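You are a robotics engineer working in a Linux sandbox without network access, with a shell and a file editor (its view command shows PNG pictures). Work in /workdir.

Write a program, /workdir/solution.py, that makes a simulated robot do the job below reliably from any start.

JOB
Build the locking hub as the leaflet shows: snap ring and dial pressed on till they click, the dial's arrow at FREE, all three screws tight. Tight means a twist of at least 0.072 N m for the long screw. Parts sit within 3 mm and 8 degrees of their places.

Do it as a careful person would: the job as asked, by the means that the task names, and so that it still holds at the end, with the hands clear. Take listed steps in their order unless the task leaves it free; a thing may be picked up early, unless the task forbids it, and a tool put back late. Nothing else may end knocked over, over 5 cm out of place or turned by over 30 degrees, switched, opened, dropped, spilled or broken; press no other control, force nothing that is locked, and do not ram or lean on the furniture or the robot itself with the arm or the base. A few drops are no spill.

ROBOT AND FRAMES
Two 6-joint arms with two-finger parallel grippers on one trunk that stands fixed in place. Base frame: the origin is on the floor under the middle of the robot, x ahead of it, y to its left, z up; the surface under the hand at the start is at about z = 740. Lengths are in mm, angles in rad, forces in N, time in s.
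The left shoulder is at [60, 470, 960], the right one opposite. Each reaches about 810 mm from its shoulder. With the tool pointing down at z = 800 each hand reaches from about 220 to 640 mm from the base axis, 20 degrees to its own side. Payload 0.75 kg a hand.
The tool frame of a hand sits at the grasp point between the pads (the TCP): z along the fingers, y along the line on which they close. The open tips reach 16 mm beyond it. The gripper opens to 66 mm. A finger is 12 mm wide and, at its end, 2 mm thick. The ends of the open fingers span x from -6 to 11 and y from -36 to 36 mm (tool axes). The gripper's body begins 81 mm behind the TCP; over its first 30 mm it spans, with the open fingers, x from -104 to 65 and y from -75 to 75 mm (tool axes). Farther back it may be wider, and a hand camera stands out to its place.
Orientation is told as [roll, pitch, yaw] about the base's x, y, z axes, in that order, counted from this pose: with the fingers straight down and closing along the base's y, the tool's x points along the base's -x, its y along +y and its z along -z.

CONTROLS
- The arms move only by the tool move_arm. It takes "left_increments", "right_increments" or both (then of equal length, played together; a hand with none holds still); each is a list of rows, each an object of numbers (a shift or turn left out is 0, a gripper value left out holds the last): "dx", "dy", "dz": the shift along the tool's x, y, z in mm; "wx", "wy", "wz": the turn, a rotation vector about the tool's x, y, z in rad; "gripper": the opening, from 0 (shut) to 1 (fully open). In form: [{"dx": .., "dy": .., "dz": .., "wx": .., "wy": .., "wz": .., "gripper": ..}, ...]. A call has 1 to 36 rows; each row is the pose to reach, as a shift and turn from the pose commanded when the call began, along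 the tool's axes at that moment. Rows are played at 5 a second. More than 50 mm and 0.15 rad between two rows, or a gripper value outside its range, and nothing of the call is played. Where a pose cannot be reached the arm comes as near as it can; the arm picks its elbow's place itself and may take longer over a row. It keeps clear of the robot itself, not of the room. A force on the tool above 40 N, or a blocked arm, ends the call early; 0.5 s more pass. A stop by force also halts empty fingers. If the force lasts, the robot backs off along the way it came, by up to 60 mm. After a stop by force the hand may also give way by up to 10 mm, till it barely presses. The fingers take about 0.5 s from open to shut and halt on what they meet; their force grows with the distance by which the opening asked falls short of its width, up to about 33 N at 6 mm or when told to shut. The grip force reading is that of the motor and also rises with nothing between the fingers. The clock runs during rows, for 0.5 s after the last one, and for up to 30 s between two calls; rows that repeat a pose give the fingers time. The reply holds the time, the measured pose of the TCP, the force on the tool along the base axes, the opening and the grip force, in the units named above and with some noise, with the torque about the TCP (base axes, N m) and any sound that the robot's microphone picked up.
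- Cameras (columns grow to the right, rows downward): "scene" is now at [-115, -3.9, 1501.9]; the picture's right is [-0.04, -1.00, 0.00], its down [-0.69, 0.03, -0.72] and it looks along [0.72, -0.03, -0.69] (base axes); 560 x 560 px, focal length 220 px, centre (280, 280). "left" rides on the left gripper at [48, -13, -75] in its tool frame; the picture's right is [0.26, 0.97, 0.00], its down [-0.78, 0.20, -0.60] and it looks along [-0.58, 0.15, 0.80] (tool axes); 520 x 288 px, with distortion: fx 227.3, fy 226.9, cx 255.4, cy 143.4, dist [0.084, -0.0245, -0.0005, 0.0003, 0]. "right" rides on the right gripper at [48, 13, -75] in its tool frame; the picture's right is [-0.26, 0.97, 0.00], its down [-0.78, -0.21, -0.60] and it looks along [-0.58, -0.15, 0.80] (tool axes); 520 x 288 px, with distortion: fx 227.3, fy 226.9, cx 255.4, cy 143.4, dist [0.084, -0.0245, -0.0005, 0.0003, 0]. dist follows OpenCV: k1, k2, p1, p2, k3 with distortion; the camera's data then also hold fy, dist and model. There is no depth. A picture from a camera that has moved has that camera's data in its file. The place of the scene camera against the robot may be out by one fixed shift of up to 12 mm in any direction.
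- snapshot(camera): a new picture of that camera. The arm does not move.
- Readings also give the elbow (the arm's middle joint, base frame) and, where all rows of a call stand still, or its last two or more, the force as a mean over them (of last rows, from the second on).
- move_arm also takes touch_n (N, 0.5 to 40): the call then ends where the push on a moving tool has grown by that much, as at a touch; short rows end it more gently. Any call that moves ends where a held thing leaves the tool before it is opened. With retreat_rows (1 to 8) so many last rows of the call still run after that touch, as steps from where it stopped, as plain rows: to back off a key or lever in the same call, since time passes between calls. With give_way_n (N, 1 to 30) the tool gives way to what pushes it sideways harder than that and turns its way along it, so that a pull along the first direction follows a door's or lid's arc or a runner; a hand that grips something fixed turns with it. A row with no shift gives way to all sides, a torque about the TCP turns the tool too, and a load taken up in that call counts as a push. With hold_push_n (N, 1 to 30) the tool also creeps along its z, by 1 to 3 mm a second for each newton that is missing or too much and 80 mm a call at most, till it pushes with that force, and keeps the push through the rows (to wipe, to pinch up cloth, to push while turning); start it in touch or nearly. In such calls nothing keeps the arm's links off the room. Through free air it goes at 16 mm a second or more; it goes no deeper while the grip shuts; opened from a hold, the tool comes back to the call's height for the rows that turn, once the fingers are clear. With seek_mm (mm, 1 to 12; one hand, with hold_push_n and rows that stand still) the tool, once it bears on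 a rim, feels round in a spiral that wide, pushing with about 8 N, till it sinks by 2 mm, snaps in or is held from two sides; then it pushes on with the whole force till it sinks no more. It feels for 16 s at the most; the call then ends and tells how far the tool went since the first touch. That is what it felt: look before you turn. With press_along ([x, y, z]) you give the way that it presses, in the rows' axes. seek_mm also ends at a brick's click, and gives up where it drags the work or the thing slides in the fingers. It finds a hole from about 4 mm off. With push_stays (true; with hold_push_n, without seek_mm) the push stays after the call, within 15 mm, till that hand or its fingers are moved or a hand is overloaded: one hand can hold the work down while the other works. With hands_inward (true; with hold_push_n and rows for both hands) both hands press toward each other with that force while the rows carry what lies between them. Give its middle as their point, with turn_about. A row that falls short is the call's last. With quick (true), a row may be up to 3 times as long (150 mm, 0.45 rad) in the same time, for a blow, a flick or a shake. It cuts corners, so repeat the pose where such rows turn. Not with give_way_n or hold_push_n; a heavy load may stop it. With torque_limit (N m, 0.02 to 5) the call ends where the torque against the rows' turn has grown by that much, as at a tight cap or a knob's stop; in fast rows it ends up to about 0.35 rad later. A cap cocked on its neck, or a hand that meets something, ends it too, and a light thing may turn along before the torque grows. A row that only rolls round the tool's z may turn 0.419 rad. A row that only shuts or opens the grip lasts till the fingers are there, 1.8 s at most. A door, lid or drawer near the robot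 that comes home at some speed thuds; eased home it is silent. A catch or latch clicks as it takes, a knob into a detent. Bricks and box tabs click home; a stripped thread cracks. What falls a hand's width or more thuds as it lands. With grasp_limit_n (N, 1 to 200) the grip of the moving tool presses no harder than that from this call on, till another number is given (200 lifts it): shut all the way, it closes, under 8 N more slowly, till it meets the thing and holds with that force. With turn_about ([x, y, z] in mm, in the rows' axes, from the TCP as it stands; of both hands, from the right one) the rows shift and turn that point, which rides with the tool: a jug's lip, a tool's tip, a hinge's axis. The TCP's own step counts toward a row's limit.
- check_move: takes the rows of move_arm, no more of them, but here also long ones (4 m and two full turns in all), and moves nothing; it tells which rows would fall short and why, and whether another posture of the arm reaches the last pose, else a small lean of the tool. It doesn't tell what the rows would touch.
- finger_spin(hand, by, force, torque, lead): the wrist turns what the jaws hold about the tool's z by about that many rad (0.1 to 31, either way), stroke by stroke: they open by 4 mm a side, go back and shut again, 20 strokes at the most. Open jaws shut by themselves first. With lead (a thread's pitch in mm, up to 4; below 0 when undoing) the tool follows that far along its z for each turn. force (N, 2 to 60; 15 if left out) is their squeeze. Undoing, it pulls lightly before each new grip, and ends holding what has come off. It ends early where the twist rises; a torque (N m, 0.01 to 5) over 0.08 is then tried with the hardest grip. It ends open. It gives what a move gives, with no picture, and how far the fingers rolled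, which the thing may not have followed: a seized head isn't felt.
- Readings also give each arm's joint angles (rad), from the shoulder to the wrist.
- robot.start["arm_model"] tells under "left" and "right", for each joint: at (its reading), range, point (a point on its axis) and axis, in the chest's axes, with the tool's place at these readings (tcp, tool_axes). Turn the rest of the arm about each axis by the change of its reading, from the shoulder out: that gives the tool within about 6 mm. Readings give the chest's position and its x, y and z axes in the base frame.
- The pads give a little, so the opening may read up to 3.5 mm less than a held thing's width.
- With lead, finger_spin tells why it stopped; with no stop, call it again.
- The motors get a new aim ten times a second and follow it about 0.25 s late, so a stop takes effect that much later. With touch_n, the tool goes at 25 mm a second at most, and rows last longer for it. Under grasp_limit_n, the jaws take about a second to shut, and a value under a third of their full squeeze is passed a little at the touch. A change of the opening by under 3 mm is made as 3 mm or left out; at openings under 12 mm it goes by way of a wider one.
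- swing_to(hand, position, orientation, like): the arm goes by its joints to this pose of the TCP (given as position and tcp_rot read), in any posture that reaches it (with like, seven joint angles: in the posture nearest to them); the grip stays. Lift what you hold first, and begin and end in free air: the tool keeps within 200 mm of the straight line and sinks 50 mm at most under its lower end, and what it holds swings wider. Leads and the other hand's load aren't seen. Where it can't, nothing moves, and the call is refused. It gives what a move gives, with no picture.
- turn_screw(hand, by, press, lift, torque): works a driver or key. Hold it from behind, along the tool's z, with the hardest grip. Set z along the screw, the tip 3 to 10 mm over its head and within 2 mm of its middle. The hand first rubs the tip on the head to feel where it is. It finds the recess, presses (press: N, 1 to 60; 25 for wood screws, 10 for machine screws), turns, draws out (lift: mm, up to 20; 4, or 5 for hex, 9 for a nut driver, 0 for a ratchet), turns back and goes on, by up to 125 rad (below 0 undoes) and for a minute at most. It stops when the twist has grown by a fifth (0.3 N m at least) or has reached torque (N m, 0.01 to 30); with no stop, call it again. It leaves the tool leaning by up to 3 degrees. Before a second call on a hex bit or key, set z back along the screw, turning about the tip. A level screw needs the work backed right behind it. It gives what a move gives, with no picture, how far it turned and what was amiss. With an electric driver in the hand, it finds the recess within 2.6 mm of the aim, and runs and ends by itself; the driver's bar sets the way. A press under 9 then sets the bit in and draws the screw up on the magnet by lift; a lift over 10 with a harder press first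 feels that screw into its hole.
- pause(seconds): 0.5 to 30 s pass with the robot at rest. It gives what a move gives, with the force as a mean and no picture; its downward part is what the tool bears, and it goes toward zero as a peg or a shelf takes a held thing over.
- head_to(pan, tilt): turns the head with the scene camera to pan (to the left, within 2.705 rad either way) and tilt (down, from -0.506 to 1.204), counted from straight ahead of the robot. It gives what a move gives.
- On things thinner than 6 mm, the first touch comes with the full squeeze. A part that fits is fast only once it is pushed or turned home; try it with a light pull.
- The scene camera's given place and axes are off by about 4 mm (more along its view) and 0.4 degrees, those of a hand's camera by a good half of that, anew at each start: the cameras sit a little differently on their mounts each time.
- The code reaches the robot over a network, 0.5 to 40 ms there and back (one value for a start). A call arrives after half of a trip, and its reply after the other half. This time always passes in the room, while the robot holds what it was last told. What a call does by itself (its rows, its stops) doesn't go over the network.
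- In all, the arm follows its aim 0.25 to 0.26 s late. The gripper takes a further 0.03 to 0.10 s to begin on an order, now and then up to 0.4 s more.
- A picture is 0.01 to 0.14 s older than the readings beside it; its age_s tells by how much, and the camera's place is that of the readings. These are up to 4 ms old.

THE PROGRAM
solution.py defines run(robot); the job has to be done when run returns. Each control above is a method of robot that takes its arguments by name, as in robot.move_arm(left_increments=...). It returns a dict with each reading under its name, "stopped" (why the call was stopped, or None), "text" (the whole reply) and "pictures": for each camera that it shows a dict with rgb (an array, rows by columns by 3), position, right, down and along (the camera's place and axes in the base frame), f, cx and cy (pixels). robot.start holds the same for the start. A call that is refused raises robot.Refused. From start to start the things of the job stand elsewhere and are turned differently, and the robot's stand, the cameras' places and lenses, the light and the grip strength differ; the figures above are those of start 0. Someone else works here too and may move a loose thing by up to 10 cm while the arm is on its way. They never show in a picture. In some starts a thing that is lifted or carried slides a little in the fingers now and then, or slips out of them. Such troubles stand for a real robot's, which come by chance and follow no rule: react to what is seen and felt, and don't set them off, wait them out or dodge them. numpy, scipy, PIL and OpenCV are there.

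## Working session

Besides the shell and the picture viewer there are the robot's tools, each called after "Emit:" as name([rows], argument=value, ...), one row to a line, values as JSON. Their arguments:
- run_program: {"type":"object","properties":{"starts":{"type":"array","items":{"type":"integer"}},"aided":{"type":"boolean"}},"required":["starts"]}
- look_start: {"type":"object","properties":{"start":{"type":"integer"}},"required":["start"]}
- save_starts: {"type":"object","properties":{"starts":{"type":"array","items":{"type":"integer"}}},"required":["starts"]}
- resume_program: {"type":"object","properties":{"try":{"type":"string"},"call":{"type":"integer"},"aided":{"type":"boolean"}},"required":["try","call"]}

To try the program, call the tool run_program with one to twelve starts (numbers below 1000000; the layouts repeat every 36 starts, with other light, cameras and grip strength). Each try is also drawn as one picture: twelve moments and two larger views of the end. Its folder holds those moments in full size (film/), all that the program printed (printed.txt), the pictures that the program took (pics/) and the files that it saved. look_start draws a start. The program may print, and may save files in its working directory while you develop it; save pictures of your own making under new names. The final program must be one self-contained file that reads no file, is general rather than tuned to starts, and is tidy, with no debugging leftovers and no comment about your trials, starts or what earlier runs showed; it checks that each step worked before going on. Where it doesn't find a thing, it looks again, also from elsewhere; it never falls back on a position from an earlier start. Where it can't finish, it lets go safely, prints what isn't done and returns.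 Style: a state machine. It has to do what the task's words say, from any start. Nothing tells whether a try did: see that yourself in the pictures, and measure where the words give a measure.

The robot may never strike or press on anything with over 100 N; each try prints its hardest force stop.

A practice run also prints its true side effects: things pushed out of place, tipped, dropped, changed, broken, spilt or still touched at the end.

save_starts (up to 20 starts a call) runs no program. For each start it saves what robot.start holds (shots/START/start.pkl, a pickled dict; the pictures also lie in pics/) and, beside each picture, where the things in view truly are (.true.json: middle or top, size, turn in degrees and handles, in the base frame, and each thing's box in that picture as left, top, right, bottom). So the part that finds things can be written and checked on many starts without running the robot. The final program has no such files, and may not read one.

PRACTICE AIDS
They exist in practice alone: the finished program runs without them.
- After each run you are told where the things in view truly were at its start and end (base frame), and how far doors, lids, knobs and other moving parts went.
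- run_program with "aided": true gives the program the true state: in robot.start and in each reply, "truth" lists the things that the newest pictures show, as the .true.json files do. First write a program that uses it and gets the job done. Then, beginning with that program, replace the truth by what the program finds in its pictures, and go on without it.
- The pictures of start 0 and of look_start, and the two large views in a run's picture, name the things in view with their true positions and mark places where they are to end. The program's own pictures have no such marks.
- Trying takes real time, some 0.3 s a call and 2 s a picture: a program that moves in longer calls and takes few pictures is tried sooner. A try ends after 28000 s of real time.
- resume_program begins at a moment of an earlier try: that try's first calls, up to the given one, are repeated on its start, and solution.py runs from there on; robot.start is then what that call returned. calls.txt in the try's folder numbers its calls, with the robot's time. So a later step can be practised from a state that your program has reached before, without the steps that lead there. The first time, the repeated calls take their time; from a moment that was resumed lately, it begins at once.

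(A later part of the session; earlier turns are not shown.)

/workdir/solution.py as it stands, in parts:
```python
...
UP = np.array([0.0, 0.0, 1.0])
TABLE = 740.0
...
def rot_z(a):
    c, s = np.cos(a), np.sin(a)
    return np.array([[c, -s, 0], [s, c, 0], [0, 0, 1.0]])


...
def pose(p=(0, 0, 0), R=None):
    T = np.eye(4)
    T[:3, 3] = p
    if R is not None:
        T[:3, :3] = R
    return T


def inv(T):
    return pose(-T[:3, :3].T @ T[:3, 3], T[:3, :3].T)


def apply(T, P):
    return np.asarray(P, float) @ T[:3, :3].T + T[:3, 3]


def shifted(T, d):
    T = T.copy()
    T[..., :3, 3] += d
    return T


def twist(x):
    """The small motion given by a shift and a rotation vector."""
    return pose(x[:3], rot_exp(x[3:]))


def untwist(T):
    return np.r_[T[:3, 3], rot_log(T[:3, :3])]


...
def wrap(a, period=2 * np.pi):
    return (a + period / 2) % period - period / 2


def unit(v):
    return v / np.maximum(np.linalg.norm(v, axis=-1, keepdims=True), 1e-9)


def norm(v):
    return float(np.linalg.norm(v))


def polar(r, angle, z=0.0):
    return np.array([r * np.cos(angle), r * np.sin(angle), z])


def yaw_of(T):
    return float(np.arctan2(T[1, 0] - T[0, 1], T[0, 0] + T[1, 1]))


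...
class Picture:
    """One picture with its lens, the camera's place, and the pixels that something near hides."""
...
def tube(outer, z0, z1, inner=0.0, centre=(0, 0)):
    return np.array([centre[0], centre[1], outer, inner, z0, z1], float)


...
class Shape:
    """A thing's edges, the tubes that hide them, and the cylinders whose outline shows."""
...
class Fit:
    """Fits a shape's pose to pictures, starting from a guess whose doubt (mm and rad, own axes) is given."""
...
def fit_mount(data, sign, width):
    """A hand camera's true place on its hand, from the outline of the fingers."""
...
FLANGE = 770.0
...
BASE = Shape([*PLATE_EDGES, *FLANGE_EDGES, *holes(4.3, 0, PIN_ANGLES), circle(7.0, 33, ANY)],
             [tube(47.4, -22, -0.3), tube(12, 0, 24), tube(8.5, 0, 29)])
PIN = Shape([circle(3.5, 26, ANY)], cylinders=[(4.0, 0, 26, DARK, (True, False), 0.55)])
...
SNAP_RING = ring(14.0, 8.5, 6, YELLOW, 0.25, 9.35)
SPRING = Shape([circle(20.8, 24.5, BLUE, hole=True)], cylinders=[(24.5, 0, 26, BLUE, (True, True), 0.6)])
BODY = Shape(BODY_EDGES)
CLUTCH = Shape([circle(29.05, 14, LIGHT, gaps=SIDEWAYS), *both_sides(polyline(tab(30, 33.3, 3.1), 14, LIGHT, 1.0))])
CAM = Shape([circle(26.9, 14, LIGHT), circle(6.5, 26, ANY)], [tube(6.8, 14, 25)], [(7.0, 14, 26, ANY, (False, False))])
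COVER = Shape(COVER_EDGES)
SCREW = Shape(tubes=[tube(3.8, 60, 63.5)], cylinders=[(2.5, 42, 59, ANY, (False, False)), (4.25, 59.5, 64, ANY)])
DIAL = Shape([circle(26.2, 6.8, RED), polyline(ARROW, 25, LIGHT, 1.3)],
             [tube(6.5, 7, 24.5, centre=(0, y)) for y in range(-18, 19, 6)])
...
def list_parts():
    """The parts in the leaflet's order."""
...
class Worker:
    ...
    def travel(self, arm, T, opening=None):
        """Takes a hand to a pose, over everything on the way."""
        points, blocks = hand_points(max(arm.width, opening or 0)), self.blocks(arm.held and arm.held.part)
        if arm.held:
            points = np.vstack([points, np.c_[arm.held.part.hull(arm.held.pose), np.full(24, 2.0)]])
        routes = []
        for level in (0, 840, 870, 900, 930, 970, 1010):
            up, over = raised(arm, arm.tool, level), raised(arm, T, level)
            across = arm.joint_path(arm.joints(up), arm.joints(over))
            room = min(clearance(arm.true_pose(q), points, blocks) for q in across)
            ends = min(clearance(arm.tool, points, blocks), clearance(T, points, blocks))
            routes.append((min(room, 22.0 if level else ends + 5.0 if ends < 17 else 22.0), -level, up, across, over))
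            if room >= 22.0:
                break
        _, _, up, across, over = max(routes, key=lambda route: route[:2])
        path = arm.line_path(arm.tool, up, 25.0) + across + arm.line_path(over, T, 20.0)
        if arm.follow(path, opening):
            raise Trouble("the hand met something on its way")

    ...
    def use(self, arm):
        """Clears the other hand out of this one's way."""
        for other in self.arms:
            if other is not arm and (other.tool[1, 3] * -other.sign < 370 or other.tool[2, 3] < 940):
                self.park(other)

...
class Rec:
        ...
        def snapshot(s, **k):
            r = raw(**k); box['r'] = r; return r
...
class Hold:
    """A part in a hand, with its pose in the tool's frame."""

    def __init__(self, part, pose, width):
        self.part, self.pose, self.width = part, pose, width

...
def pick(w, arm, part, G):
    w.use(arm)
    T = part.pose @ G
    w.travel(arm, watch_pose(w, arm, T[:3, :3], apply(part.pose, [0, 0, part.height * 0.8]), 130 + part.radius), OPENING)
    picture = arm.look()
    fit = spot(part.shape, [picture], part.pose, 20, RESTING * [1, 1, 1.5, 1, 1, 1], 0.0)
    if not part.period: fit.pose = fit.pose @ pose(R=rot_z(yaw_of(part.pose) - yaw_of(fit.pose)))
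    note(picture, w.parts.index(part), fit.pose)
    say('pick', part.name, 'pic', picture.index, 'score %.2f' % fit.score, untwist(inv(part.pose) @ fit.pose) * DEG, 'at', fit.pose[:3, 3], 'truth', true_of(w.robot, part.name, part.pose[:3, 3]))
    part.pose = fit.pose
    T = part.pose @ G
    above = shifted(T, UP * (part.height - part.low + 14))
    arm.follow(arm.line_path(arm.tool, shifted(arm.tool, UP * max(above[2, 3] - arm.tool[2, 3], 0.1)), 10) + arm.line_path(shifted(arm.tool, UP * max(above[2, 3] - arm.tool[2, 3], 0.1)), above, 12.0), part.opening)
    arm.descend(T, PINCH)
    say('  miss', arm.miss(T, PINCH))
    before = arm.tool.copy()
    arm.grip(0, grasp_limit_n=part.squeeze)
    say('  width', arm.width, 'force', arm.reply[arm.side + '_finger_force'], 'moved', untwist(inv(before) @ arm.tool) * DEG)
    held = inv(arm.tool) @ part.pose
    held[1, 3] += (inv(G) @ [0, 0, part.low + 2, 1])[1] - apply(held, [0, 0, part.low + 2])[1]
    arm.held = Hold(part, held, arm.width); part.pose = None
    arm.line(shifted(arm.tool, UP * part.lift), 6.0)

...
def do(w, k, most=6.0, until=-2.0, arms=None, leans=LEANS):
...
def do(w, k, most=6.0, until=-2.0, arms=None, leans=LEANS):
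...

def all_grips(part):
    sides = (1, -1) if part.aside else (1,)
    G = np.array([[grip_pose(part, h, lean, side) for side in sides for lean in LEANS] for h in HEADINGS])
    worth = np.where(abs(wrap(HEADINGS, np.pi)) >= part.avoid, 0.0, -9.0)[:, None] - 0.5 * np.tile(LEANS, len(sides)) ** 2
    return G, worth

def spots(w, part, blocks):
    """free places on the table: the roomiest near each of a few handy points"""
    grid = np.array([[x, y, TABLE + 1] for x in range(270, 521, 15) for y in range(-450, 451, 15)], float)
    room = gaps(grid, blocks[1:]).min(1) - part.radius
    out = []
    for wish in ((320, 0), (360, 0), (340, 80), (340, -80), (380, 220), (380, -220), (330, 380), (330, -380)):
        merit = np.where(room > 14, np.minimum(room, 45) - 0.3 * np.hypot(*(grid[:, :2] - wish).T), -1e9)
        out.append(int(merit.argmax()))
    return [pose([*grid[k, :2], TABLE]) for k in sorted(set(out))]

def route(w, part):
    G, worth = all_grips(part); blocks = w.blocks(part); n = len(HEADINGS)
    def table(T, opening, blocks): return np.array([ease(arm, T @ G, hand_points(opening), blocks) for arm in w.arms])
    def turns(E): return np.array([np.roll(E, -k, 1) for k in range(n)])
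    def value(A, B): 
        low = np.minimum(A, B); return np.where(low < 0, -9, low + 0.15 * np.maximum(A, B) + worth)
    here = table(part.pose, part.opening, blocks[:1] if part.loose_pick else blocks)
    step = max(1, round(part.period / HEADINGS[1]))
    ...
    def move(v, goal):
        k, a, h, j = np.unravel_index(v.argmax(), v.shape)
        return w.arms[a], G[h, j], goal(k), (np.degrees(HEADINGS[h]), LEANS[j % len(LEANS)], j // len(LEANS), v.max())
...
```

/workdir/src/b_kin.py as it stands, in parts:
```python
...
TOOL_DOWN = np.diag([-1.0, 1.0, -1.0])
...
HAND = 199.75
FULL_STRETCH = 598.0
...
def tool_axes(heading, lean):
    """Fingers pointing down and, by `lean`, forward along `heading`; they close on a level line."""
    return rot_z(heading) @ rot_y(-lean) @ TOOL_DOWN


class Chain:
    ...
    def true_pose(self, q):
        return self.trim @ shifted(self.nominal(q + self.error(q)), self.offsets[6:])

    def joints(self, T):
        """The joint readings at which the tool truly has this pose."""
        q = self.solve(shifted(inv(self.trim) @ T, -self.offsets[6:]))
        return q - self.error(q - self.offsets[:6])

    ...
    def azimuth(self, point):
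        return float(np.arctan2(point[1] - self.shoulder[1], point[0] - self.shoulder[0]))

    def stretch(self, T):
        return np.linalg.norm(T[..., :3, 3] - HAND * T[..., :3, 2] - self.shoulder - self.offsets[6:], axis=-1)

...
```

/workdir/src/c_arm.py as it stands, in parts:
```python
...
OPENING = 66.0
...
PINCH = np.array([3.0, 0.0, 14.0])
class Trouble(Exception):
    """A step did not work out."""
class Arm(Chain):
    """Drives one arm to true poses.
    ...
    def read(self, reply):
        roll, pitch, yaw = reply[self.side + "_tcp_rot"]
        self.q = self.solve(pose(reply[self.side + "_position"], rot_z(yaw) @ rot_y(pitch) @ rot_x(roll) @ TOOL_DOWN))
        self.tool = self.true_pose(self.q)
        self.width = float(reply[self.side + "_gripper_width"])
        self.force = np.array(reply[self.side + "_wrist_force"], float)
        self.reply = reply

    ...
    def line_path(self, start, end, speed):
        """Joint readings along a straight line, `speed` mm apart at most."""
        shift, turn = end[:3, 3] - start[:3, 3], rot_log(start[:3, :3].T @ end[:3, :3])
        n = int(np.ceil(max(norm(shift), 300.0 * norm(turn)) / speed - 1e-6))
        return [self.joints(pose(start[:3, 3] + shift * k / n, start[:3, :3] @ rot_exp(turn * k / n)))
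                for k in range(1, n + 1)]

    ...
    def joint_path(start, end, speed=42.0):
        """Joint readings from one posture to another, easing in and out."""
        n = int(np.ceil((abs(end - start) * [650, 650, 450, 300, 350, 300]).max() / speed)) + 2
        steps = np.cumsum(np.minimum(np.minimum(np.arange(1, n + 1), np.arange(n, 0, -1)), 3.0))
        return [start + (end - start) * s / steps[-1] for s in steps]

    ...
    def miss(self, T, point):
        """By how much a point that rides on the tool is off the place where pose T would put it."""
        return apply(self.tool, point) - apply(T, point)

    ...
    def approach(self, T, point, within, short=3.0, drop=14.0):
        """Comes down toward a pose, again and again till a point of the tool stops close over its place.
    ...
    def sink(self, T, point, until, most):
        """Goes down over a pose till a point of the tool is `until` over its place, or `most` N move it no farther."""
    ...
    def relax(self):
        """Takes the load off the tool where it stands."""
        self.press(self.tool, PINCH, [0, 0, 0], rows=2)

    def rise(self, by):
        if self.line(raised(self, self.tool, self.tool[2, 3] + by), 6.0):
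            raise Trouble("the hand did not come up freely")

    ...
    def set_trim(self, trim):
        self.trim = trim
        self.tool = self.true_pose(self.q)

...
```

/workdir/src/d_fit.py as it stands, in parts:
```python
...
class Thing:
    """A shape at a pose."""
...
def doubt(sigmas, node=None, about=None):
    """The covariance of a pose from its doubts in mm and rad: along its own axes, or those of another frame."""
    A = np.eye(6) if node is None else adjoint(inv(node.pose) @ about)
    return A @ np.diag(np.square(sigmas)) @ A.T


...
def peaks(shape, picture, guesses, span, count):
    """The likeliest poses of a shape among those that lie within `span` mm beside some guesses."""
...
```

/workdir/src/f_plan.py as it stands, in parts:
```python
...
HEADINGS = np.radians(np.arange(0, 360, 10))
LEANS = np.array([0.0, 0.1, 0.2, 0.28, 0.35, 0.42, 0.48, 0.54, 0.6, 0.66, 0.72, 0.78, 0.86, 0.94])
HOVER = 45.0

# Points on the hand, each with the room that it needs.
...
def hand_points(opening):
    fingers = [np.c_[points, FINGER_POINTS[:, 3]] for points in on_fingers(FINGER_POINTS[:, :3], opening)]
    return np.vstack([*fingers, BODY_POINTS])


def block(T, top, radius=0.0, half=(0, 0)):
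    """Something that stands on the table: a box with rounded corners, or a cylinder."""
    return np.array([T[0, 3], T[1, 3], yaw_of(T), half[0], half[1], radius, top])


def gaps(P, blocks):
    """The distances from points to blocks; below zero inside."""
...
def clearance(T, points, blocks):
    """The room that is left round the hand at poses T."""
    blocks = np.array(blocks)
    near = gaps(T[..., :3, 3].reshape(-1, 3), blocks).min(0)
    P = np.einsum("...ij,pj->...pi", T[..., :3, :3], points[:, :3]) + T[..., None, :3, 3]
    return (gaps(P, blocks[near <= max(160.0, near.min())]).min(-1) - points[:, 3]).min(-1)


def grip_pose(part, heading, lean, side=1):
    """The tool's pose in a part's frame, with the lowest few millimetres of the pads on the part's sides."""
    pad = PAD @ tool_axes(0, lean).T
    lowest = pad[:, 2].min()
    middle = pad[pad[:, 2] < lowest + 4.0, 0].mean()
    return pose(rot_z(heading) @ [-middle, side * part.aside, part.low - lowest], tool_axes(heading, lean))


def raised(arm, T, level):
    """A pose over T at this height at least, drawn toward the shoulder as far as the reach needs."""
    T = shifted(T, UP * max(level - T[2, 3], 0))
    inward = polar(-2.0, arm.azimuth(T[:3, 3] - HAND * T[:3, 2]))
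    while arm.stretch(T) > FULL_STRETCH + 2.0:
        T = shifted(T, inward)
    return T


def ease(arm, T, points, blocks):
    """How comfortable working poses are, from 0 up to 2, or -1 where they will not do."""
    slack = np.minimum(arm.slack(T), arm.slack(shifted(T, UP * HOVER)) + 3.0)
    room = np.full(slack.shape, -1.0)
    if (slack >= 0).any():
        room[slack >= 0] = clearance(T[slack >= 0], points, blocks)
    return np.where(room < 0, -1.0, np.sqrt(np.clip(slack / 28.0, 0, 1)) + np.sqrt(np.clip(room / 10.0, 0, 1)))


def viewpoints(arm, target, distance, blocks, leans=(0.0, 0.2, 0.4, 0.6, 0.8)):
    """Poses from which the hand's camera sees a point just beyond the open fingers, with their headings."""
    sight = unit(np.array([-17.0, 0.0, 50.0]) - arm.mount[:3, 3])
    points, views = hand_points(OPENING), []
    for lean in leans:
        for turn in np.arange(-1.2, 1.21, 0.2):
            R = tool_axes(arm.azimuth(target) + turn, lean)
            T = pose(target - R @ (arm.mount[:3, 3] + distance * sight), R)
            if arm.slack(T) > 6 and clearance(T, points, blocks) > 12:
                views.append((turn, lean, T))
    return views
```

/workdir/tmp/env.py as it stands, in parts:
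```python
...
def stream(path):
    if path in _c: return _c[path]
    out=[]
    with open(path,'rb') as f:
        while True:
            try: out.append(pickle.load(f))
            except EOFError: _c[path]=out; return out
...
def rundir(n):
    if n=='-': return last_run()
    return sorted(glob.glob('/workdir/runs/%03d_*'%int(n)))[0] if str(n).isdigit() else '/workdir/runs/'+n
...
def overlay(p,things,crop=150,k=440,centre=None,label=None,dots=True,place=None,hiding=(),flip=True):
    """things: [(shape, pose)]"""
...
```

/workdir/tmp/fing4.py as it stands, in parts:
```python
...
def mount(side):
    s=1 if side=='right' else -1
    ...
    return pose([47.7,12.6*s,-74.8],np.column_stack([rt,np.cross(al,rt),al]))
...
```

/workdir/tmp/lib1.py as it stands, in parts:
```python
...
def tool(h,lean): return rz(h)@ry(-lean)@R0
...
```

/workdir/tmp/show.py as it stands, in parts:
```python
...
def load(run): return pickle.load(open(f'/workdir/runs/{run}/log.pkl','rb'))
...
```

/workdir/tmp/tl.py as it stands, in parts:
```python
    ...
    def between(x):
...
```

```bash
cd /workdir && python3 - <<'EOF'
s=open('src/f_plan.py').read()
s=s.replace("HOVER = 45.0\n","")
a=s.index('def ease('); b=s.index('def viewpoints(')
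s=s[:a]+'''def all_grips(part):
    """A part's grips, by heading and then by side and lean, and what each is worth in itself."""
    sides = (1, -1) if part.aside else (1,)
    grips = np.array([[grip_pose(part, heading, lean, side) for side in sides for lean in LEANS] for heading in HEADINGS])
    allowed = np.where(abs(wrap(HEADINGS, np.pi)) >= part.avoid, 0.0, -9.0)
    return grips, allowed[:, None] - 0.5 * np.tile(LEANS, len(sides)) ** 2


def ease(arm, T, lift, points, blocks, close=()):
    """How comfortable working poses are, from 0 up to 2, or -1 where they will not do.

    The hand has to reach `lift` mm higher too. It should have room to `blocks`, and must not touch those in `close`.
    """
    slack = np.minimum(arm.slack(T), arm.slack(shifted(T, UP * lift)) + 3.0)
    room, reached = np.full(slack.shape, -1.0), slack >= 0
    if reached.any():
        room[reached] = clearance(T[reached], points, blocks)
        if len(close):
            room[reached] = np.where(clearance(T[reached], points, close) < 0, -1.0, room[reached])
    return np.where(room < 0, -1.0, np.sqrt(np.clip(slack / 28.0, 0, 1)) + np.sqrt(np.clip(room / 10.0, 0, 1)))


'''+s[b:]
s=s.replace('''def raised(arm, T, level):
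    """A pose over T at this height at least, drawn toward the shoulder as far as the reach needs."""
    T = shifted(T, UP * max(level - T[2, 3], 0))
    inward = polar(-2.0, arm.azimuth(T[:3, 3] - HAND * T[:3, 2]))
    while arm.stretch(T) > FULL_STRETCH + 2.0:
        T = shifted(T, inward)
    return T


''','')
s+='''

def watch_pose(arm, R, target, distance, blocks):
    """The pose with these axes from which the camera sees a point between the fingers, backed off till there is room."""
    sight = unit(np.array([10.0, 0.0, 52.0]) - arm.mount[:3, 3])
    T, points = pose(target - R @ (arm.mount[:3, 3] + distance * sight), R), hand_points(OPENING)
    for _ in range(30):
        if clearance(T, points, blocks) > 8:
            break
        T = shifted(T, UP * 2 - 2 * R[:, 2])
    return arm.raised(T, 0)
'''
open('src/f_plan.py','w').write(s)
s=open('src/b_kin.py').read()
s+='''
    def raised(self, T, level):
        """A pose over T at this height at least, drawn toward the shoulder as far as the reach needs."""
        T = shifted(T, UP * max(level - T[2, 3], 0))
        inward = polar(-2.0, self.azimuth(T[:3, 3] - HAND * T[:3, 2]))
        while self.stretch(T) > FULL_STRETCH + 2.0:
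            T = shifted(T, inward)
        return T
'''
open('src/b_kin.py','w').write(s)
s=open('src/c_arm.py').read()
s=s.replace("raised(self, self.tool, self.tool[2, 3] + by)","self.raised(self.tool, self.tool[2, 3] + by)")
open('src/c_arm.py','w').write(s)
EOF
cat > src/h_work.py <<'EOF'


# ---------------------------------------------------------------- the bench

OFFSET_DOUBT = np.array([0.03, 0.015, 0.02, 0.035, 0.04, 0.035, 8.0, 8.0, 5.0])
SIGHTING_DOUBT = [0.25, 0.25, 0.3, 0.003, 0.003, 0.002]
SEEN = 0.55


class Hold:
    """A part in a hand, with its pose in the tool's frame."""

    def __init__(self, part, pose, width):
        self.part, self.pose, self.width = part, pose, width


class Move:
    """How a part is taken next, and where to: to a spot on the table, or, with none, to the hub at some turn."""

    def __init__(self, worth, arm, grip, turn, spot=None):
        self.worth, self.arm, self.grip, self.turn, self.spot = worth, arm, grip, turn, spot


class Bench:
    """What is known of the bench and of the arms' errors, and the ways that the hands can take over it."""

    def __init__(self, robot):
        self.arms = [Arm(robot, "left"), Arm(robot, "right")]
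        self.parts, self.fitted = list_parts(), []
        self.base, self.fixtures, self.sightings = Thing(BASE, None), [], []
        self.holder = None

    def other(self, arm):
        return self.arms[1 - self.arms.index(arm)]

    # -- room

    def outline(self, part, shrink=0.0):
        hull = part.hull(part.pose)
        middle = hull.mean(0)
        return block(pose(middle), hull[:, 2].max() - shrink, np.hypot(*(hull - middle)[:, :2].T).max() - shrink)

    def surroundings(self, without=None):
        """All that the hands have to keep clear of, but for the hub."""
        loose = [part for part in self.parts if part is not without and part.pose is not None and part not in self.fitted]
        return [block(pose([500, 0, 0]), TABLE, half=(900, 900)), *self.fixtures, *map(self.outline, loose)]

    def hub(self, shrink=0.0):
        """The hub as far as it is built."""
        if self.base.pose is None:
            return []
        T = self.base.pose
        return [block(T, FLANGE - 18, half=(59, 71)), block(T, FLANGE - shrink, 48), block(T, FLANGE + 33 - shrink, 9),
                *[self.outline(part, shrink) for part in self.fitted]]

    def blocks(self, without=None):
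        return self.surroundings(without) + self.hub()

    def travel(self, arm, T, opening=None):
        """Takes a hand to a pose, over everything on the way."""
        points, blocks = hand_points(max(arm.width, opening or 0)), self.blocks(arm.held and arm.held.part)
        if arm.held:
            points = np.vstack([points, np.c_[arm.held.part.hull(arm.held.pose), np.full(24, 2.0)]])
        wanted, routes = min(22.0, clearance(np.array([arm.tool, T]), points, blocks).min() + 5.0), []
        for level in (0, *range(810, 1021, 30)):
            up, over = arm.raised(arm.tool, level), arm.raised(T, level)
            across = arm.joint_path(arm.joints(up), arm.joints(over))
            room = clearance(np.array([arm.true_pose(q) for q in across]), points, blocks).min()
            routes.append((min(room, 22.0 if level else wanted), -level, up, across, over))
            if room >= 22.0:
                break
        _, _, up, across, over = max(routes, key=lambda route: route[:2])
        if arm.follow(arm.line_path(arm.tool, up, 25.0) + across + arm.line_path(over, T, 20.0), opening):
            raise Trouble("the hand was stopped on its way")

    def park(self, arm):
        self.travel(arm, pose([300, -400 * arm.sign, 980], tool_axes(0.2 * arm.sign, 0)))

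    def use(self, arm):
        """Clears the other hand out of this one's way."""
        other = self.other(arm)
        if other.tool[1, 3] * -other.sign < 370 or other.tool[2, 3] < 940:
            self.park(other)

    # -- the hub, and the arms' errors

    def landmarks(self):
        """What the hub is known by in a picture, and the rest of it."""
        marks = [part for part in self.fitted if part.shape in (BODY, CLUTCH, CAM, COVER)]
        return [self.base, *marks], [part for part in self.fitted if part not in marks]

    def locate(self, arm, picture, q, span, sigmas, hiding=()):
        """Finds the hub in a picture taken with joints q, and takes that into the estimate of the arms' errors."""
        marks, rest = self.landmarks()
        doubts = {picture: doubt(sigmas, picture, self.base.pose)}
        starts = [self.base.pose @ inv(T) @ picture.pose for T in peaks(BASE, picture, [self.base.pose], span, 4)]
        fit = max((Fit(marks, [picture], doubts, (8, 5, 3, 2), {picture: start}, hiding=[*rest, *hiding])
                   for start in starts), key=Fit.score)
        say('  hub', arm.side, 'pic', picture.index, 'score %.2f' % fit.score(), untwist(inv(self.base.pose) @ picture.pose @ inv(fit.poses[picture]) @ self.base.pose) * DEG)
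        note(fit)
        if fit.score() < SEEN:
            return None
        picture.pose = fit.poses[picture]
        covariance = 0.3 * fit.covariance(picture) + doubt(SIGHTING_DOUBT, picture, self.base.pose)
        self.sightings.append((arm, q, inv(picture.pose) @ self.base.pose, np.linalg.inv(np.linalg.cholesky(covariance))))
        return picture.pose

    def calibrate(self, base_doubt=1e-3):
        """Finds the arms' errors, and the base's place if that is in doubt, from all sightings of the hub."""
        base = np.r_[self.base.pose[:2, 3], yaw_of(self.base.pose)]
        scale, believed = np.r_[OFFSET_DOUBT, OFFSET_DOUBT, base_doubt * np.array([1, 1, 0.01])], np.r_[np.zeros(18), base]

        def misses(x):
            self.base.pose = pose([x[18], x[19], FLANGE], rot_z(x[20]))
            for arm, offsets in zip(self.arms, (x[:9], x[9:18])):
                arm.offsets, arm.trim = offsets, np.eye(4)
            world = inv(self.base.pose)
            return np.concatenate([(x - believed) / scale] + [weight @ untwist(seen @ world @ arm.true_pose(q) @ arm.mount)
                                                              for arm, q, seen, weight in self.sightings])

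        start = np.r_[self.arms[0].offsets, self.arms[1].offsets, base]
        left = misses(least_squares(misses, start, x_scale=scale, loss="soft_l1", f_scale=2.0, max_nfev=12).x)
        say('  calibrated', len(self.sightings), 'rms %.2f' % np.sqrt((left[21:] ** 2).mean()), *[arm.offsets * np.r_[[100] * 6, 1, 1, 1] for arm in self.arms], self.base.pose[:2, 3])
        for arm in self.arms:
            arm.set_trim(np.eye(4))

    # -- plans

    def spots(self, part):
        """Free places on the table: the roomiest near each of a few handy points."""
        grid = self.bare
        room = gaps(grid, self.blocks(part)[1:]).min(1) - part.radius
        room = np.minimum(room, self.margin - part.radius - 15.0)
        wishes = self.base.pose[:3, 3] * [1, 0, 1] + [[-150, y, 0] for y in (0, 90, -90, 220, -220, 380, -380)]
        merits = [np.minimum(room, 45) - 0.3 * np.linalg.norm(grid - wish, axis=1) - 1e6 * (room < 14) for wish in wishes]
        return [pose(grid[k]) for k in sorted({int(merit.argmax()) for merit in merits}) if room[k] >= 14]

    def route(self, part):
        """The first move of the best way to bring a part home: at once, or set down once or twice on the way."""
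        (grips, worth), n = all_grips(part), len(HEADINGS)
        outside, hub = self.surroundings(part), self.hub(1.5)

        def table(T, lift, opening):
            return np.array([ease(arm, T @ grips, lift, hand_points(opening), outside, hub) for arm in self.arms])

        def turned(E):
            return np.array([np.roll(E, -k, 1) for k in range(n)])

        def both(A, B):
            return np.where(np.minimum(A, B) < 0, -9, np.minimum(A, B) + 0.15 * np.maximum(A, B) + worth)

        def best(value, step=1, spot=None):
            k, side, heading, j = np.unravel_index(value.argmax(), value.shape)
            return Move(value.max(), self.arms[side], grips[heading, j], HEADINGS[k * step], spot)

        here, step = table(part.pose, self.lift(part) + 5, part.opening), max(1, round(part.period / HEADINGS[1]))
        homes = turned(table(self.goal(part, part.free), part.entry - part.free + 25, part.span + 4))[::step]
        moves = [best(both(here, homes), step)]
        if moves[0].worth < 1.6:
            spots = self.spots(part)
            tables = [turned(table(spot, 30, part.opening)) for spot in spots]
            last = [both(E, homes.max(0)).max((1, 2, 3)) for E in tables]
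            for spot, E, end in zip(spots, tables, last):
                first, further = both(here, E), [(E, end), max(zip(tables, last), key=lambda pair: pair[1].max())]
                later = np.array([max(np.minimum(both(A, B).max((1, 2, 3)), e).max() for B, e in further) for A in E])
                for cost, onward in ((0.35, end[:, None, None, None]), (0.7, later[:, None, None, None])):
                    moves.append(best(np.minimum(first, onward) + 0.1 * (first + onward - 4) - cost, spot=spot))
        return max(moves, key=lambda move: move.worth)

    def lift(self, part):
        """How far a part must rise to be clear of what it stands in or on."""
        blocks = np.array(self.blocks(part))
        under = gaps(np.r_[part.pose[:2, 3], TABLE - 1], blocks) < 0
        return max(20.0, blocks[under, 6].max() + 8.0 - part.pose[2, 3])

    def goal(self, part, height, turn=0.0):
        """The pose of a part that is lined up with its mate, at a height over the flange."""
        mate = next((other for other in self.fitted if other.shape is part.mate), self.base)
        frame = self.base.pose if mate is self.base else mate.pose @ inv(mate.home)
        place = apply(frame, [*part.home[:2, 3], part.entry])
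        return pose([place[0], place[1], FLANGE + height], rot_z(yaw_of(self.base.pose) + turn))

    def post(self, arm, target):
        """Where the other hand can best watch this one at work on a point."""
        eye, points, blocks = self.other(arm), hand_points(OPENING)[::2, :3], self.blocks(arm.held and arm.held.part)
        hand = apply(arm.tool, points)
        hand, spindle, posts = np.vstack([hand, hand + UP * 50, hand - UP * 25]), [self.hub()[2]], []
        for distance in (200, 225, 250):
            for turn, lean, T in viewpoints(eye, (target + self.base.pose[:3, 3]) / 2, distance, blocks):
                room = np.linalg.norm(apply(T, points)[:, None] - hand, axis=2).min()
                ray = unit(apply(T, eye.mount[:3, 3]) - target)
                crosswise = abs(unit(ray[:2]) @ arm.tool[:2, 1])
                hidden = gaps(target + ray * np.arange(15, 60, 5)[:, None], spindle).min() < 8 < norm((target - self.base.pose[:3, 3])[:2])
                posts.append((min(room, 62) / 10 + 2 * crosswise - 2 * hidden - 2 * abs(lean - 0.45) - 0.4 * abs(turn) - distance / 80, T, (room, turn, lean, distance)))
        best = max(posts, key=lambda post: post[0])
        say('  post', eye.side, np.array(best[2]))
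        return best[1]
EOF
sed -i 's/def viewpoints(arm, target, distance, blocks, leans=(0.0, 0.2, 0.4, 0.6, 0.8)):/def viewpoints(arm, target, distance, blocks, leans=(0.0, 0.15, 0.3, 0.45, 0.6, 0.75)):/' src/f_plan.py
cat > src/k_job.py <<'EOF'


# ---------------------------------------------------------------- the job

RESTING = np.array([6.0, 6.0, 3.0, 0.012, 0.012, 0.15])
IN_HAND = np.array([2.5, 0.5, 2.5, 0.02, 0.1, 0.04])
AT_HUB = np.array([1.5, 1.5, 1.2, 0.006, 0.006, 0.006])
STILL = np.array([0.4, 0.4, 0.4, 0.002, 0.002, 0.002])
IN_PLACE = np.array([0.8, 0.8, 0.6, 0.008, 0.008, 0.02])
FINGERTIP = np.array([7.5, 0.0, 18.0])


def keep_turn(part, T, like):
    """Of the poses in which a part looks just as at T, the one that is turned most like another."""
    turn = yaw_of(inv(T) @ like)
    return T @ pose(R=rot_z(turn - wrap(turn, part.period) if part.period else turn))


class Job(Bench):
    """The state machine. Each state is a method that returns the next one."""

    def __init__(self, robot):
        super().__init__(robot)
        self.part, self.move, self.clicked = None, None, False

    # -- looking

    def stands(self, part):
        """What hides the lower end of a part that stands in something."""
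        return [self.holder] if part.shape is SCREW and self.holder else []

    def in_hand(self, arm, pictures, things=(), doubts=(), hiding=()):
        """Fits the held part, with whatever else is given; the first picture is from the holding hand."""
        part, grip = arm.held.part, arm.tool @ pose(PINCH)
        part.pose = arm.tool @ arm.held.pose
        doubts = {**dict(doubts), part: doubt(IN_HAND, part, grip) + doubt([0, 0, 0, 0, 0, 0.05])}
        slides = [(0, 0, 0), (0, 0, 0.12), (0, 0, -0.12), (-1.5, 3, 0), (1.5, -3, 0)]
        fits = [Fit([*things, part], pictures, doubts, starts={part: grip @ twist([x, 0, z, 0, a, 0]) @ inv(grip) @ part.pose},
                    riding={part: pictures[0]}, hiding=hiding) for x, z, a in slides]
        fit = max(fits, key=lambda fit: fit.score(part) + fit.score())
        held = keep_turn(part, arm.mount @ fit.between(pictures[0], part), arm.held.pose)
        say('  hand pics', [p.index for p in pictures], 'part', np.array([fit.score(part, p) for p in pictures]), 'hub', np.array([[fit.score(t, p) for p in pictures] for t in things]).ravel(), 'w', arm.width, 'slid', np.round(untwist(inv(arm.held.pose) @ held) * DEG, 1))
        note(fit)
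        arm.held.pose, part.pose = held, None
        return fit

    def stereo(self, arm):
        """Pictures of the hub from both hands, what it is known by, the doubts about all these, and the rest of it."""
        pictures, (marks, rest) = [arm.look(), self.other(arm).look(arm)], self.landmarks()
        doubts = {mark: doubt(IN_PLACE) for mark in marks[1:]}
        doubts.update({picture: doubt(sigmas, picture, self.base.pose) for picture, sigmas in zip(pictures, (AT_HUB, STILL))})
        return pictures, marks, doubts, rest

    def adopt(self, arm, fit, pictures, marks):
        """Takes over what a fit tells of the cameras' places and of the parts on the hub."""
        for hand, picture in zip((arm, self.other(arm)), pictures):
            hand.set_trim(fit.poses[picture] @ inv(picture.pose) @ hand.trim)
        for mark in marks:
            mark.pose = fit.poses[mark]

    def watch(self, arm, target):
        """Brings the other hand to where it sees this one at work, and lets it find the hub."""
        eye = self.other(arm)
        self.travel(eye, self.post(arm, target), OPENING)
        held = [Thing(arm.held.part.shape, arm.tool @ arm.held.pose)] if arm.held else []
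        camera = self.locate(eye, eye.look(arm), eye.q, 14, [6, 6, 6, 0.03, 0.03, 0.03], held)
        if camera is None:
            raise Trouble("the hub is not seen from the side")
        self.calibrate()
        eye.set_trim(camera @ inv(eye.tool @ eye.mount))

    def sight(self, arm):
        """Measures the held part against the hub, and tells how far it is from its way in."""
        pictures, marks, doubts, rest = self.stereo(arm)
        fit = self.in_hand(arm, pictures, marks, doubts, rest)
        self.adopt(arm, fit, pictures, marks)
        off = untwist(inv(self.goal(self.part, 0, self.move.turn)) @ arm.tool @ arm.held.pose)
        say('    off', np.round(off * DEG, 1), 'cams', *[np.round(untwist(inv(self.base.pose) @ fit.poses[p] @ inv(p.pose) @ self.base.pose) * DEG, 1) for p in pictures], truth_of(self, self.part, arm.tool @ arm.held.pose))
        return off

    # -- states

    def choose(self):
        self.part = next((part for part in self.parts if part not in self.fitted), None)
        self.clicked = False
        mark_point(self, 'c%d' % len(self.fitted))
        return self.plan if self.part else self.finish

    def plan(self):
        self.move = self.route(self.part)
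        say('PLAN', self.part.name, self.move.arm.side, 'worth %.2f' % self.move.worth, 'lean %.2f' % np.arccos(-self.move.grip[2, 2]), 'heading', round(np.degrees(yaw_of(self.move.grip @ pose(R=TOOL_DOWN)))), 'turn', round(np.degrees(self.move.turn)), None if self.move.spot is None else self.move.spot[:2, 3])
        if self.move.worth < -1:
            raise Trouble("no hand can take the " + self.part.name)
        return self.pick

    def pick(self):
        """Looks at the part from beside and from just over it, takes it and lifts it."""
        part, arm, grip = self.part, self.move.arm, self.move.grip
        self.use(arm)
        T, top, blocks = part.pose @ grip, apply(part.pose, [0, 0, 0.8 * part.height]), self.blocks()
        views = [watch_pose(arm, T[:3, :3], top + side * T[:3, 1], 135 + part.radius, blocks) for side in (50, -50)]
        self.travel(arm, max(views, key=lambda view: min(arm.slack(view), 10) - view[2, 3]), OPENING)
        first = arm.look()
        score, found = spot(part.shape, [first], [part.pose], 20, RESTING, hiding=self.stands(part))
        say('  first pic', first.index, 'score %.2f' % score, np.round(untwist(inv(part.pose) @ keep_turn(part, found, part.pose)) * DEG, 1), truth_of(self, part, found))
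        note_pose(first, part.shape, found)
        if score < SEEN:
            raise Trouble("the %s is not where it was" % part.name)
        part.pose = keep_turn(part, found, part.pose)
        self.travel(arm, shifted(part.pose @ grip, UP * (part.height - part.low + 16)))
        second = arm.look()
        fit = Fit([part], [first, second], {part: doubt(RESTING * [0.5, 0.5, 1, 1, 1, 0.6]), first: doubt(STILL, first, part.pose)},
                  (6, 4, 2), hiding=self.stands(part))
        say('  second pic', second.index, 'score', np.array([fit.score(first), fit.score(second)]), np.round(untwist(inv(part.pose) @ fit.poses[part]) * DEG, 1), fit.poses[part][:3, 3])
        note(fit)
        part.pose = keep_turn(part, fit.poses[part], part.pose)
        T = part.pose @ grip
        arm.grip(part.opening, 1)
        way = arm.approach(T, PINCH, 1.2, 6.0, 17.0)
        arm.follow([way(height) for height in (4, 2, 0)])
        say('  miss', arm.miss(T, PINCH))
        arm.grip(0, grasp_limit_n=part.squeeze)
        say('  width', arm.width, 'force', arm.reply[arm.side + '_finger_force'])
        if abs(arm.width - part.span + 1.0) > 3.5:
            raise Trouble("the fingers missed the " + part.name)
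        held, pinch = inv(arm.tool) @ part.pose, [0, 0, part.low + 2]
        held[1, 3] += apply(inv(grip), pinch)[1] - apply(held, pinch)[1]
        lift, arm.held, part.pose = self.lift(part), Hold(part, held, arm.width), None
        arm.rise(lift)
        self.in_hand(arm, [arm.look()])
        return self.insert if self.move.spot is None else self.set_down

    def let_go(self, arm):
        """Opens the fingers round the held part, and takes the hand off it."""
        part = arm.held.part
        arm.relax()
        part.pose, arm.held = arm.tool @ arm.held.pose, None
        arm.grip(min(arm.width + 6, OPENING), 3)
        arm.rise(part.height - part.low + 14)

    def set_down(self):
        """Stands the part on the table, to be taken anew."""
        arm, part = self.move.arm, self.part
        place = self.move.spot @ pose(R=rot_z(self.move.turn))
        self.travel(arm, shifted(place, UP * 18) @ inv(arm.held.pose))
        self.in_hand(arm, [arm.look()])
        arm.sink(place @ inv(arm.held.pose), arm.held.pose[:3, 3], -8.0, 3.0)
        self.let_go(arm)
        part.pose = pose([*part.pose[:2, 3], TABLE], rot_z(yaw_of(part.pose)))
        return self.plan

    def insert(self):
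        """Lines the held part up with its mate, enters it and lowers it."""
        arm, part, turn = self.move.arm, self.part, self.move.turn
        mark_point(self, 'h%d' % len(self.fitted))

        def tool_at(height):
            return self.goal(part, height, turn) @ inv(arm.held.pose)

        self.travel(arm, tool_at(part.entry + 13))
        self.watch(arm, self.goal(part, part.entry)[:3, 3])
        self.sight(arm)
        for _ in range(7):
            tip = arm.held.pose[:3, 3]
            way = arm.approach(tool_at(part.entry), tip, 0.55)
            depth = min(4.5, part.entry - part.free)
            arm.follow([way(height) for height in np.linspace(3, -depth - 0.5, 5)[1:]], free=False)
            say('    stroke', arm.miss(tool_at(part.entry), tip) @ rot_z(arm.azimuth(arm.tool[:3, 3])))
            arm.sink(tool_at(part.entry), tip, 1.5 - depth, 3.0)
            off = self.sight(arm)
            if off[2] < part.entry - depth + 2.7 and norm(off[:2]) < (4.0 if part.shape is SPRING else 1.7) and norm(off[3:5]) < 0.12:
                break
        else:
            raise Trouble("the %s does not go in" % part.name)
        arm.sink(tool_at(0), arm.held.pose[:3, 3], part.free, part.push)
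        mark_point(self, 'i%d' % len(self.fitted))
        self.let_go(arm)
        return self.inspect

    def inspect(self):
        """Measures how the part sits on the hub, and decides what it still needs."""
        arm, part = self.move.arm, self.part
        home = self.goal(part, part.seat, self.move.turn)
        top = apply(home, [0, 0, part.height])
        self.travel(arm, watch_pose(arm, arm.tool[:3, :3], top, 140 + part.radius, self.blocks()), OPENING)
        pictures, marks, doubts, rest = self.stereo(arm)
        part.pose = home
        doubts[part] = doubt([2, 2, 12, 0.1, 0.1, 0.1])
        fits = [Fit([*marks, part], pictures, doubts, starts={part: shifted(home, UP * z)}, hiding=rest)
                for z in np.arange(0, part.entry - part.seat + 3, 3.0)[:9]]
        fit = max(fits, key=lambda fit: fit.score(part) + fit.score())
        note(fit)
        self.adopt(arm, fit, pictures, marks)
        part.pose = keep_turn(part, fit.poses[part], home)
        off = untwist(inv(home) @ part.pose)
        say('  inspect pics', [p.index for p in pictures], 'part', np.array([fit.score(part, p) for p in pictures]), 'hub', np.array([[fit.score(t, p) for p in pictures] for t in marks]).ravel(), 'off', np.round(off * DEG, 1), truth_of(self, part, part.pose))
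        mark_point(self, 'n%d' % len(self.fitted))
        return self.judge(off)

    def judge(self, off):
        part = self.part
        if part.shape is SCREW:
            return self.tighten
        if part.shape in (SNAP_RING, DIAL) and not self.clicked or off[2] > 1.5 and part.shape is PIN and not self.clicked:
            return self.press
        self.fitted.append(part)
        return self.choose

    def press(self):
        """Presses the part home with the fingertips."""
        arm, part = self.move.arm, self.part
        R = arm.tool[:3, :3]
        T = pose(apply(part.pose, [0, 0, part.height]) - R @ FINGERTIP, R)
        self.travel(arm, shifted(T, UP * 16), 20.0 if part.shape is SNAP_RING else 0.0)
        way = arm.approach(T, FINGERTIP, 0.6)
        arm.follow([way(height) for height in (1.5, 0, -1.5)], free=False)
        for force in np.linspace(8, part.force, 6):
            stopped = arm.press(shifted(T, UP * (arm.miss(T, FINGERTIP)[2] - 1.0)), FINGERTIP, -UP * force, rows=2)
            say('    poke %.0f' % force, arm.miss(T, FINGERTIP) @ rot_z(arm.azimuth(T[:3, 3])), 'F', np.round(arm.force @ rot_z(arm.azimuth(T[:3, 3]))), extra(arm.reply)[:80])
            if "snap" in arm.reply["text"] or "click" in arm.reply["text"] or stopped:
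                break
        self.clicked = True
        arm.relax()
        arm.rise(20)
        return self.inspect

    def tighten(self):
        return None

    def finish(self):
        for arm in self.arms:
            self.park(arm)
        return None
EOF
cat > tmp/dev.py <<'EOF'


import pickle as _pk, time as _time, os, copy
np.set_printoptions(precision=2, suppress=True, linewidth=220)
DEG = np.array([1, 1, 1, 57.3, 57.3, 57.3])
class Rec:
    """dev wrapper: counts calls, keeps replies"""
    def __init__(s, robot, n=0):
        s._r = robot; s.n = n; s.start = robot.start; s.Refused = robot.Refused; s.truth = robot.start.get('truth') or []; s.t = 0; s.last = None
        global REC; REC = s
    def __getattr__(s, name):
        if name.startswith('_'): raise AttributeError(name)
        f = getattr(s._r, name)
        def call(**kw):
            r = f(**kw); s.n += 1; s.last = r; s.t = r.get('t', s.t)
            if r.get('truth'): s.truth = r['truth']
            if r.get('stopped'): say('  [%d] STOPPED: %s' % (s.n, r['stopped'][:150]))
            if name != 'snapshot' and 'heard' in r['text']: say('  [%d] HEARD: %s' % (s.n, extra(r)[:100]))
            return r
        return call
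def extra(r):
    skip = ('t:', 'left_', 'right_', 'chest', 'head pan', 'right joints', 'left joints', 'stops so far')
    return ' | '.join(l for l in r['text'].split('\n') if not l.startswith(skip))
_out = open('dbg.txt', 'w'); _t0 = _time.time()
def say(*a):
    print(*a, file=_out); _out.flush()
PICS = []
_look = Arm.look
def look(self, *others):
    p = _look(self, *others); r = REC.last
    p.index = len(PICS); PICS.append(0)
    with open('pics.pkl', 'ab') as f:
        _pk.dump(dict(side=self.side, pic=r['pictures'][self.side], place=p.pose.copy(), tool=self.tool.copy(), q=self.q.copy(), width=self.width,
                      truth=r.get('truth'), call=REC.n, mount=self.mount.copy(), blocked=np.packbits(p.blocked)), f)
    return p
Arm.look = look
def shape_name(sh): return next((k for k, v in globals().items() if v is sh), None)
def note(fit):
    with open('fits2.pkl', 'ab') as f:
        for p in fit.poses:
            if isinstance(p, Picture):
                shown = {t for (q, t) in fit.matches if q is p}
                _pk.dump((p.index, fit.poses[p], [(shape_name(t.shape), T, t in shown) for t, T in fit.poses.items() if not isinstance(t, Picture)]), f)
def note_pose(p, shape, T):
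    with open('fits2.pkl', 'ab') as f: _pk.dump((p.index, p.pose, [(shape_name(shape), T, True)]), f)
_follow = Arm.follow
def follow(self, path, opening=None, free=True, **o):
    q0 = self.q.copy(); r = _follow(self, path, opening, free, **o)
    with open('moves.pkl', 'ab') as f:
        _pk.dump(dict(side=self.side, q0=q0, goal=path[-1], q=self.q.copy(), way=self.way.copy(), n=len(path), free=free, stop=r, force=self.force, call=REC.n,
                      err=self.tool[:3, 3] - self.true_pose(path[-1])[:3, 3], cmd=self.command.copy()), f)
    return r
Arm.follow = follow
BASES = {0:(497,-68),1:(440,142),2:(447,82),3:(497,-22),4:(497,-15),5:(490,-22),6:(555,37),7:(482,132),8:(444,35),9:(552,35),10:(502,87),11:(500,82),12:(447,-65),13:(505,-72)}
def tpose(t):
    return pose([*t['centre'][:2], t['foot_top_z'][0]], rot_z(np.radians(t['yaw']) + np.pi / 2))
def truth_of(w, part, T):
    ts = sorted([t for t in REC.truth if t['name'] == part.name], key=lambda t: norm(np.array(t['centre'][:2]) - T[:2, 3]))[:1]
    return ' '.join('TRUE %d %d z%d..%d yaw %d tilt %d' % (*t['centre'][:2], *t['foot_top_z'], t['yaw'] + 90, t['tilt']) for t in ts)
def note_truth(w, truth):
    seen = {}
    for t in truth:
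        n = t['name']
        if n in ('gear board', 'long screw holder', 'screwdriver holder', 'stubby screwdriver'): w.fx[n] = t
        else: seen.setdefault(n, []).append(t)
    for n, ts in seen.items():
        for t in ts:
            ps = [p for p in w.parts if p.name == n]
            if any(p.pose is not None and norm(p.pose[:2, 3] - t['centre'][:2]) < 20 for p in ps): continue
            for p in ps:
                if p.pose is None: p.pose = tpose(t); break
    F = []
    for n, t in w.fx.items():
        T = pose(t['centre'], rot_z(np.radians(t['yaw'])))
        if n == 'gear board': F += [block(T, 752, half=(100, 75))]
        elif n == 'long screw holder':
            F += [block(T, 792, half=(70, 15)), block(T, 750, half=(70, 30))]
            w.holder = Thing(Shape(tubes=[tube(17, 0, 52, centre=(x, 0)) for x in range(-56, 57, 8)]), pose([*t['centre'][:2], TABLE], T[:3, :3]))
        elif n == 'screwdriver holder': F += [block(T, 780, half=(25, 25))]
        else: F += [block(T, t['foot_top_z'][1], 22)]
    w.fixtures = F
class _P(_pk.Pickler):
    def persistent_id(s, o):
        if isinstance(o, Rec): return ('rec',)
        if isinstance(o, Shape) and shape_name(o): return ('g', shape_name(o))
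        if isinstance(o, type) and globals().get(o.__name__) is o and o.__module__ == Job.__module__: return ('g', o.__name__)
class _U(_pk.Unpickler):
    def persistent_load(s, i): return REC if i[0] == 'rec' else globals()[i[1]]
def mark_point(w, tag):
    with open('ck_%s.pkl' % tag, 'wb') as f: _P(f).dump((REC.n, w))
    say('== %s call %d t %.0f real %.0f' % (tag, REC.n, REC.t, _time.time() - _t0))
def restore(robot, path):
    Rec(robot); n, w = _U(open(path, 'rb')).load(); REC.n = n
    for p, q in zip(w.parts, list_parts()): p.__dict__.update({k: v for k, v in q.__dict__.items() if k != 'pose'})
    return w
def drive(w, state, stop=None):
    while state and not (stop and stop(w, state)):
        state = state()
def aided_start(robot, layout):
    robot = Rec(robot); w = Job(robot); w.fx = {}
    for arm in w.arms: sc, arm.mount = fit_mount(robot.start['pictures'][arm.side], arm.sign, arm.width); say('mount', round(sc, 2))
    note_truth(w, robot.start['truth'])
    w.base.pose = pose([*BASES[layout], FLANGE])
    for arm in w.arms:
        w.use(arm)
        for k, (turn, lean, distance) in enumerate([(0.0, 0.0, 215), (0.0, 0.6, 150), (-0.8, 0.3, 150), (0.8, 0.3, 150), (0.0, 0.6, 240)]):
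            views = viewpoints(arm, w.base.pose[:3, 3], distance, w.blocks())
            w.travel(arm, min(views, key=lambda v: abs(v[0] - turn) + 2 * abs(v[1] - lean))[2], OPENING)
            w.locate(arm, arm.look(), arm.q, 14 if k else 45, [6, 6, 6, .04, .04, .04] if k else [15, 15, 15, .08, .08, .1]); note_truth(w, robot.truth)
            w.calibrate()
    w.park(w.arms[1]); robot.snapshot(camera='scene'); note_truth(w, robot.truth)
    bx = w.base.pose[0, 3]
    w.bare = np.array([[x, y, TABLE] for x in np.arange(bx - 200, bx + 60, 15) for y in range(-450, 451, 15)]); w.margin = w.bare[:, 0] - (bx - 240)
    return w
EOF
cat > b.sh <<'EOF'
#!/bin/bash
# dev build: ./b.sh tmp/xN.py
cd /workdir; cat src/*.py tmp/dev.py "$@" > solution.py; python3 -m py_compile solution.py && echo built
EOF
cat > tmp/fv.py <<'EOF'
# view fits of a run: fv.py run idx,... [crop] [-n] [cols]
exec(open('/workdir/tmp/env.py').read())
run=rundir(sys.argv[1]); P=stream(run+'/pics.pkl'); F=stream(run+'/fits2.pkl') if glob.glob(run+'/fits2.pkl') else []
idx=[int(x) for x in sys.argv[2].split(',')]
crop=int(sys.argv[3]) if len(sys.argv)>3 else 200; ims=[]; cols=4 if len(idx)>6 or len(idx)==4 else 3
def pic(e):
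    p=Picture(e['pic'],e['place']); p.blocked=np.unpackbits(e['blocked'])[:p.blocked.size].reshape(p.blocked.shape); return p
for i in idx:
    p=pic(P[i]); fs=[f for f in F if f[0]==i]
    if fs:
        _,place,ts=fs[-1]; ts=[t for t in ts if t[0]]; shown=[(globals()[n],T) for n,T,s in ts if s] or [(globals()[ts[0][0]],ts[0][1])]
        c=apply(shown[-1][1],[0,0,50 if shown[-1][0] is SCREW else 8])
        ims.append(overlay(p,shown,crop,1320//cols,c,i,'-n' not in sys.argv,place,[(globals()[n],T) for n,T,s in ts if not s]))
    else: ims.append(overlay(p,[],crop,1320//cols,apply(P[i]['tool'],[0,0,25]),i))
grid(ims,cols)
EOF
cat > tmp/x13.py <<'EOF'
def run(robot):
    w=aided_start(robot,9)
    drive(w,w.choose,lambda w,s:len(w.fitted)>=8)
EOF
./b.sh tmp/x13.py
```

```text
built
```

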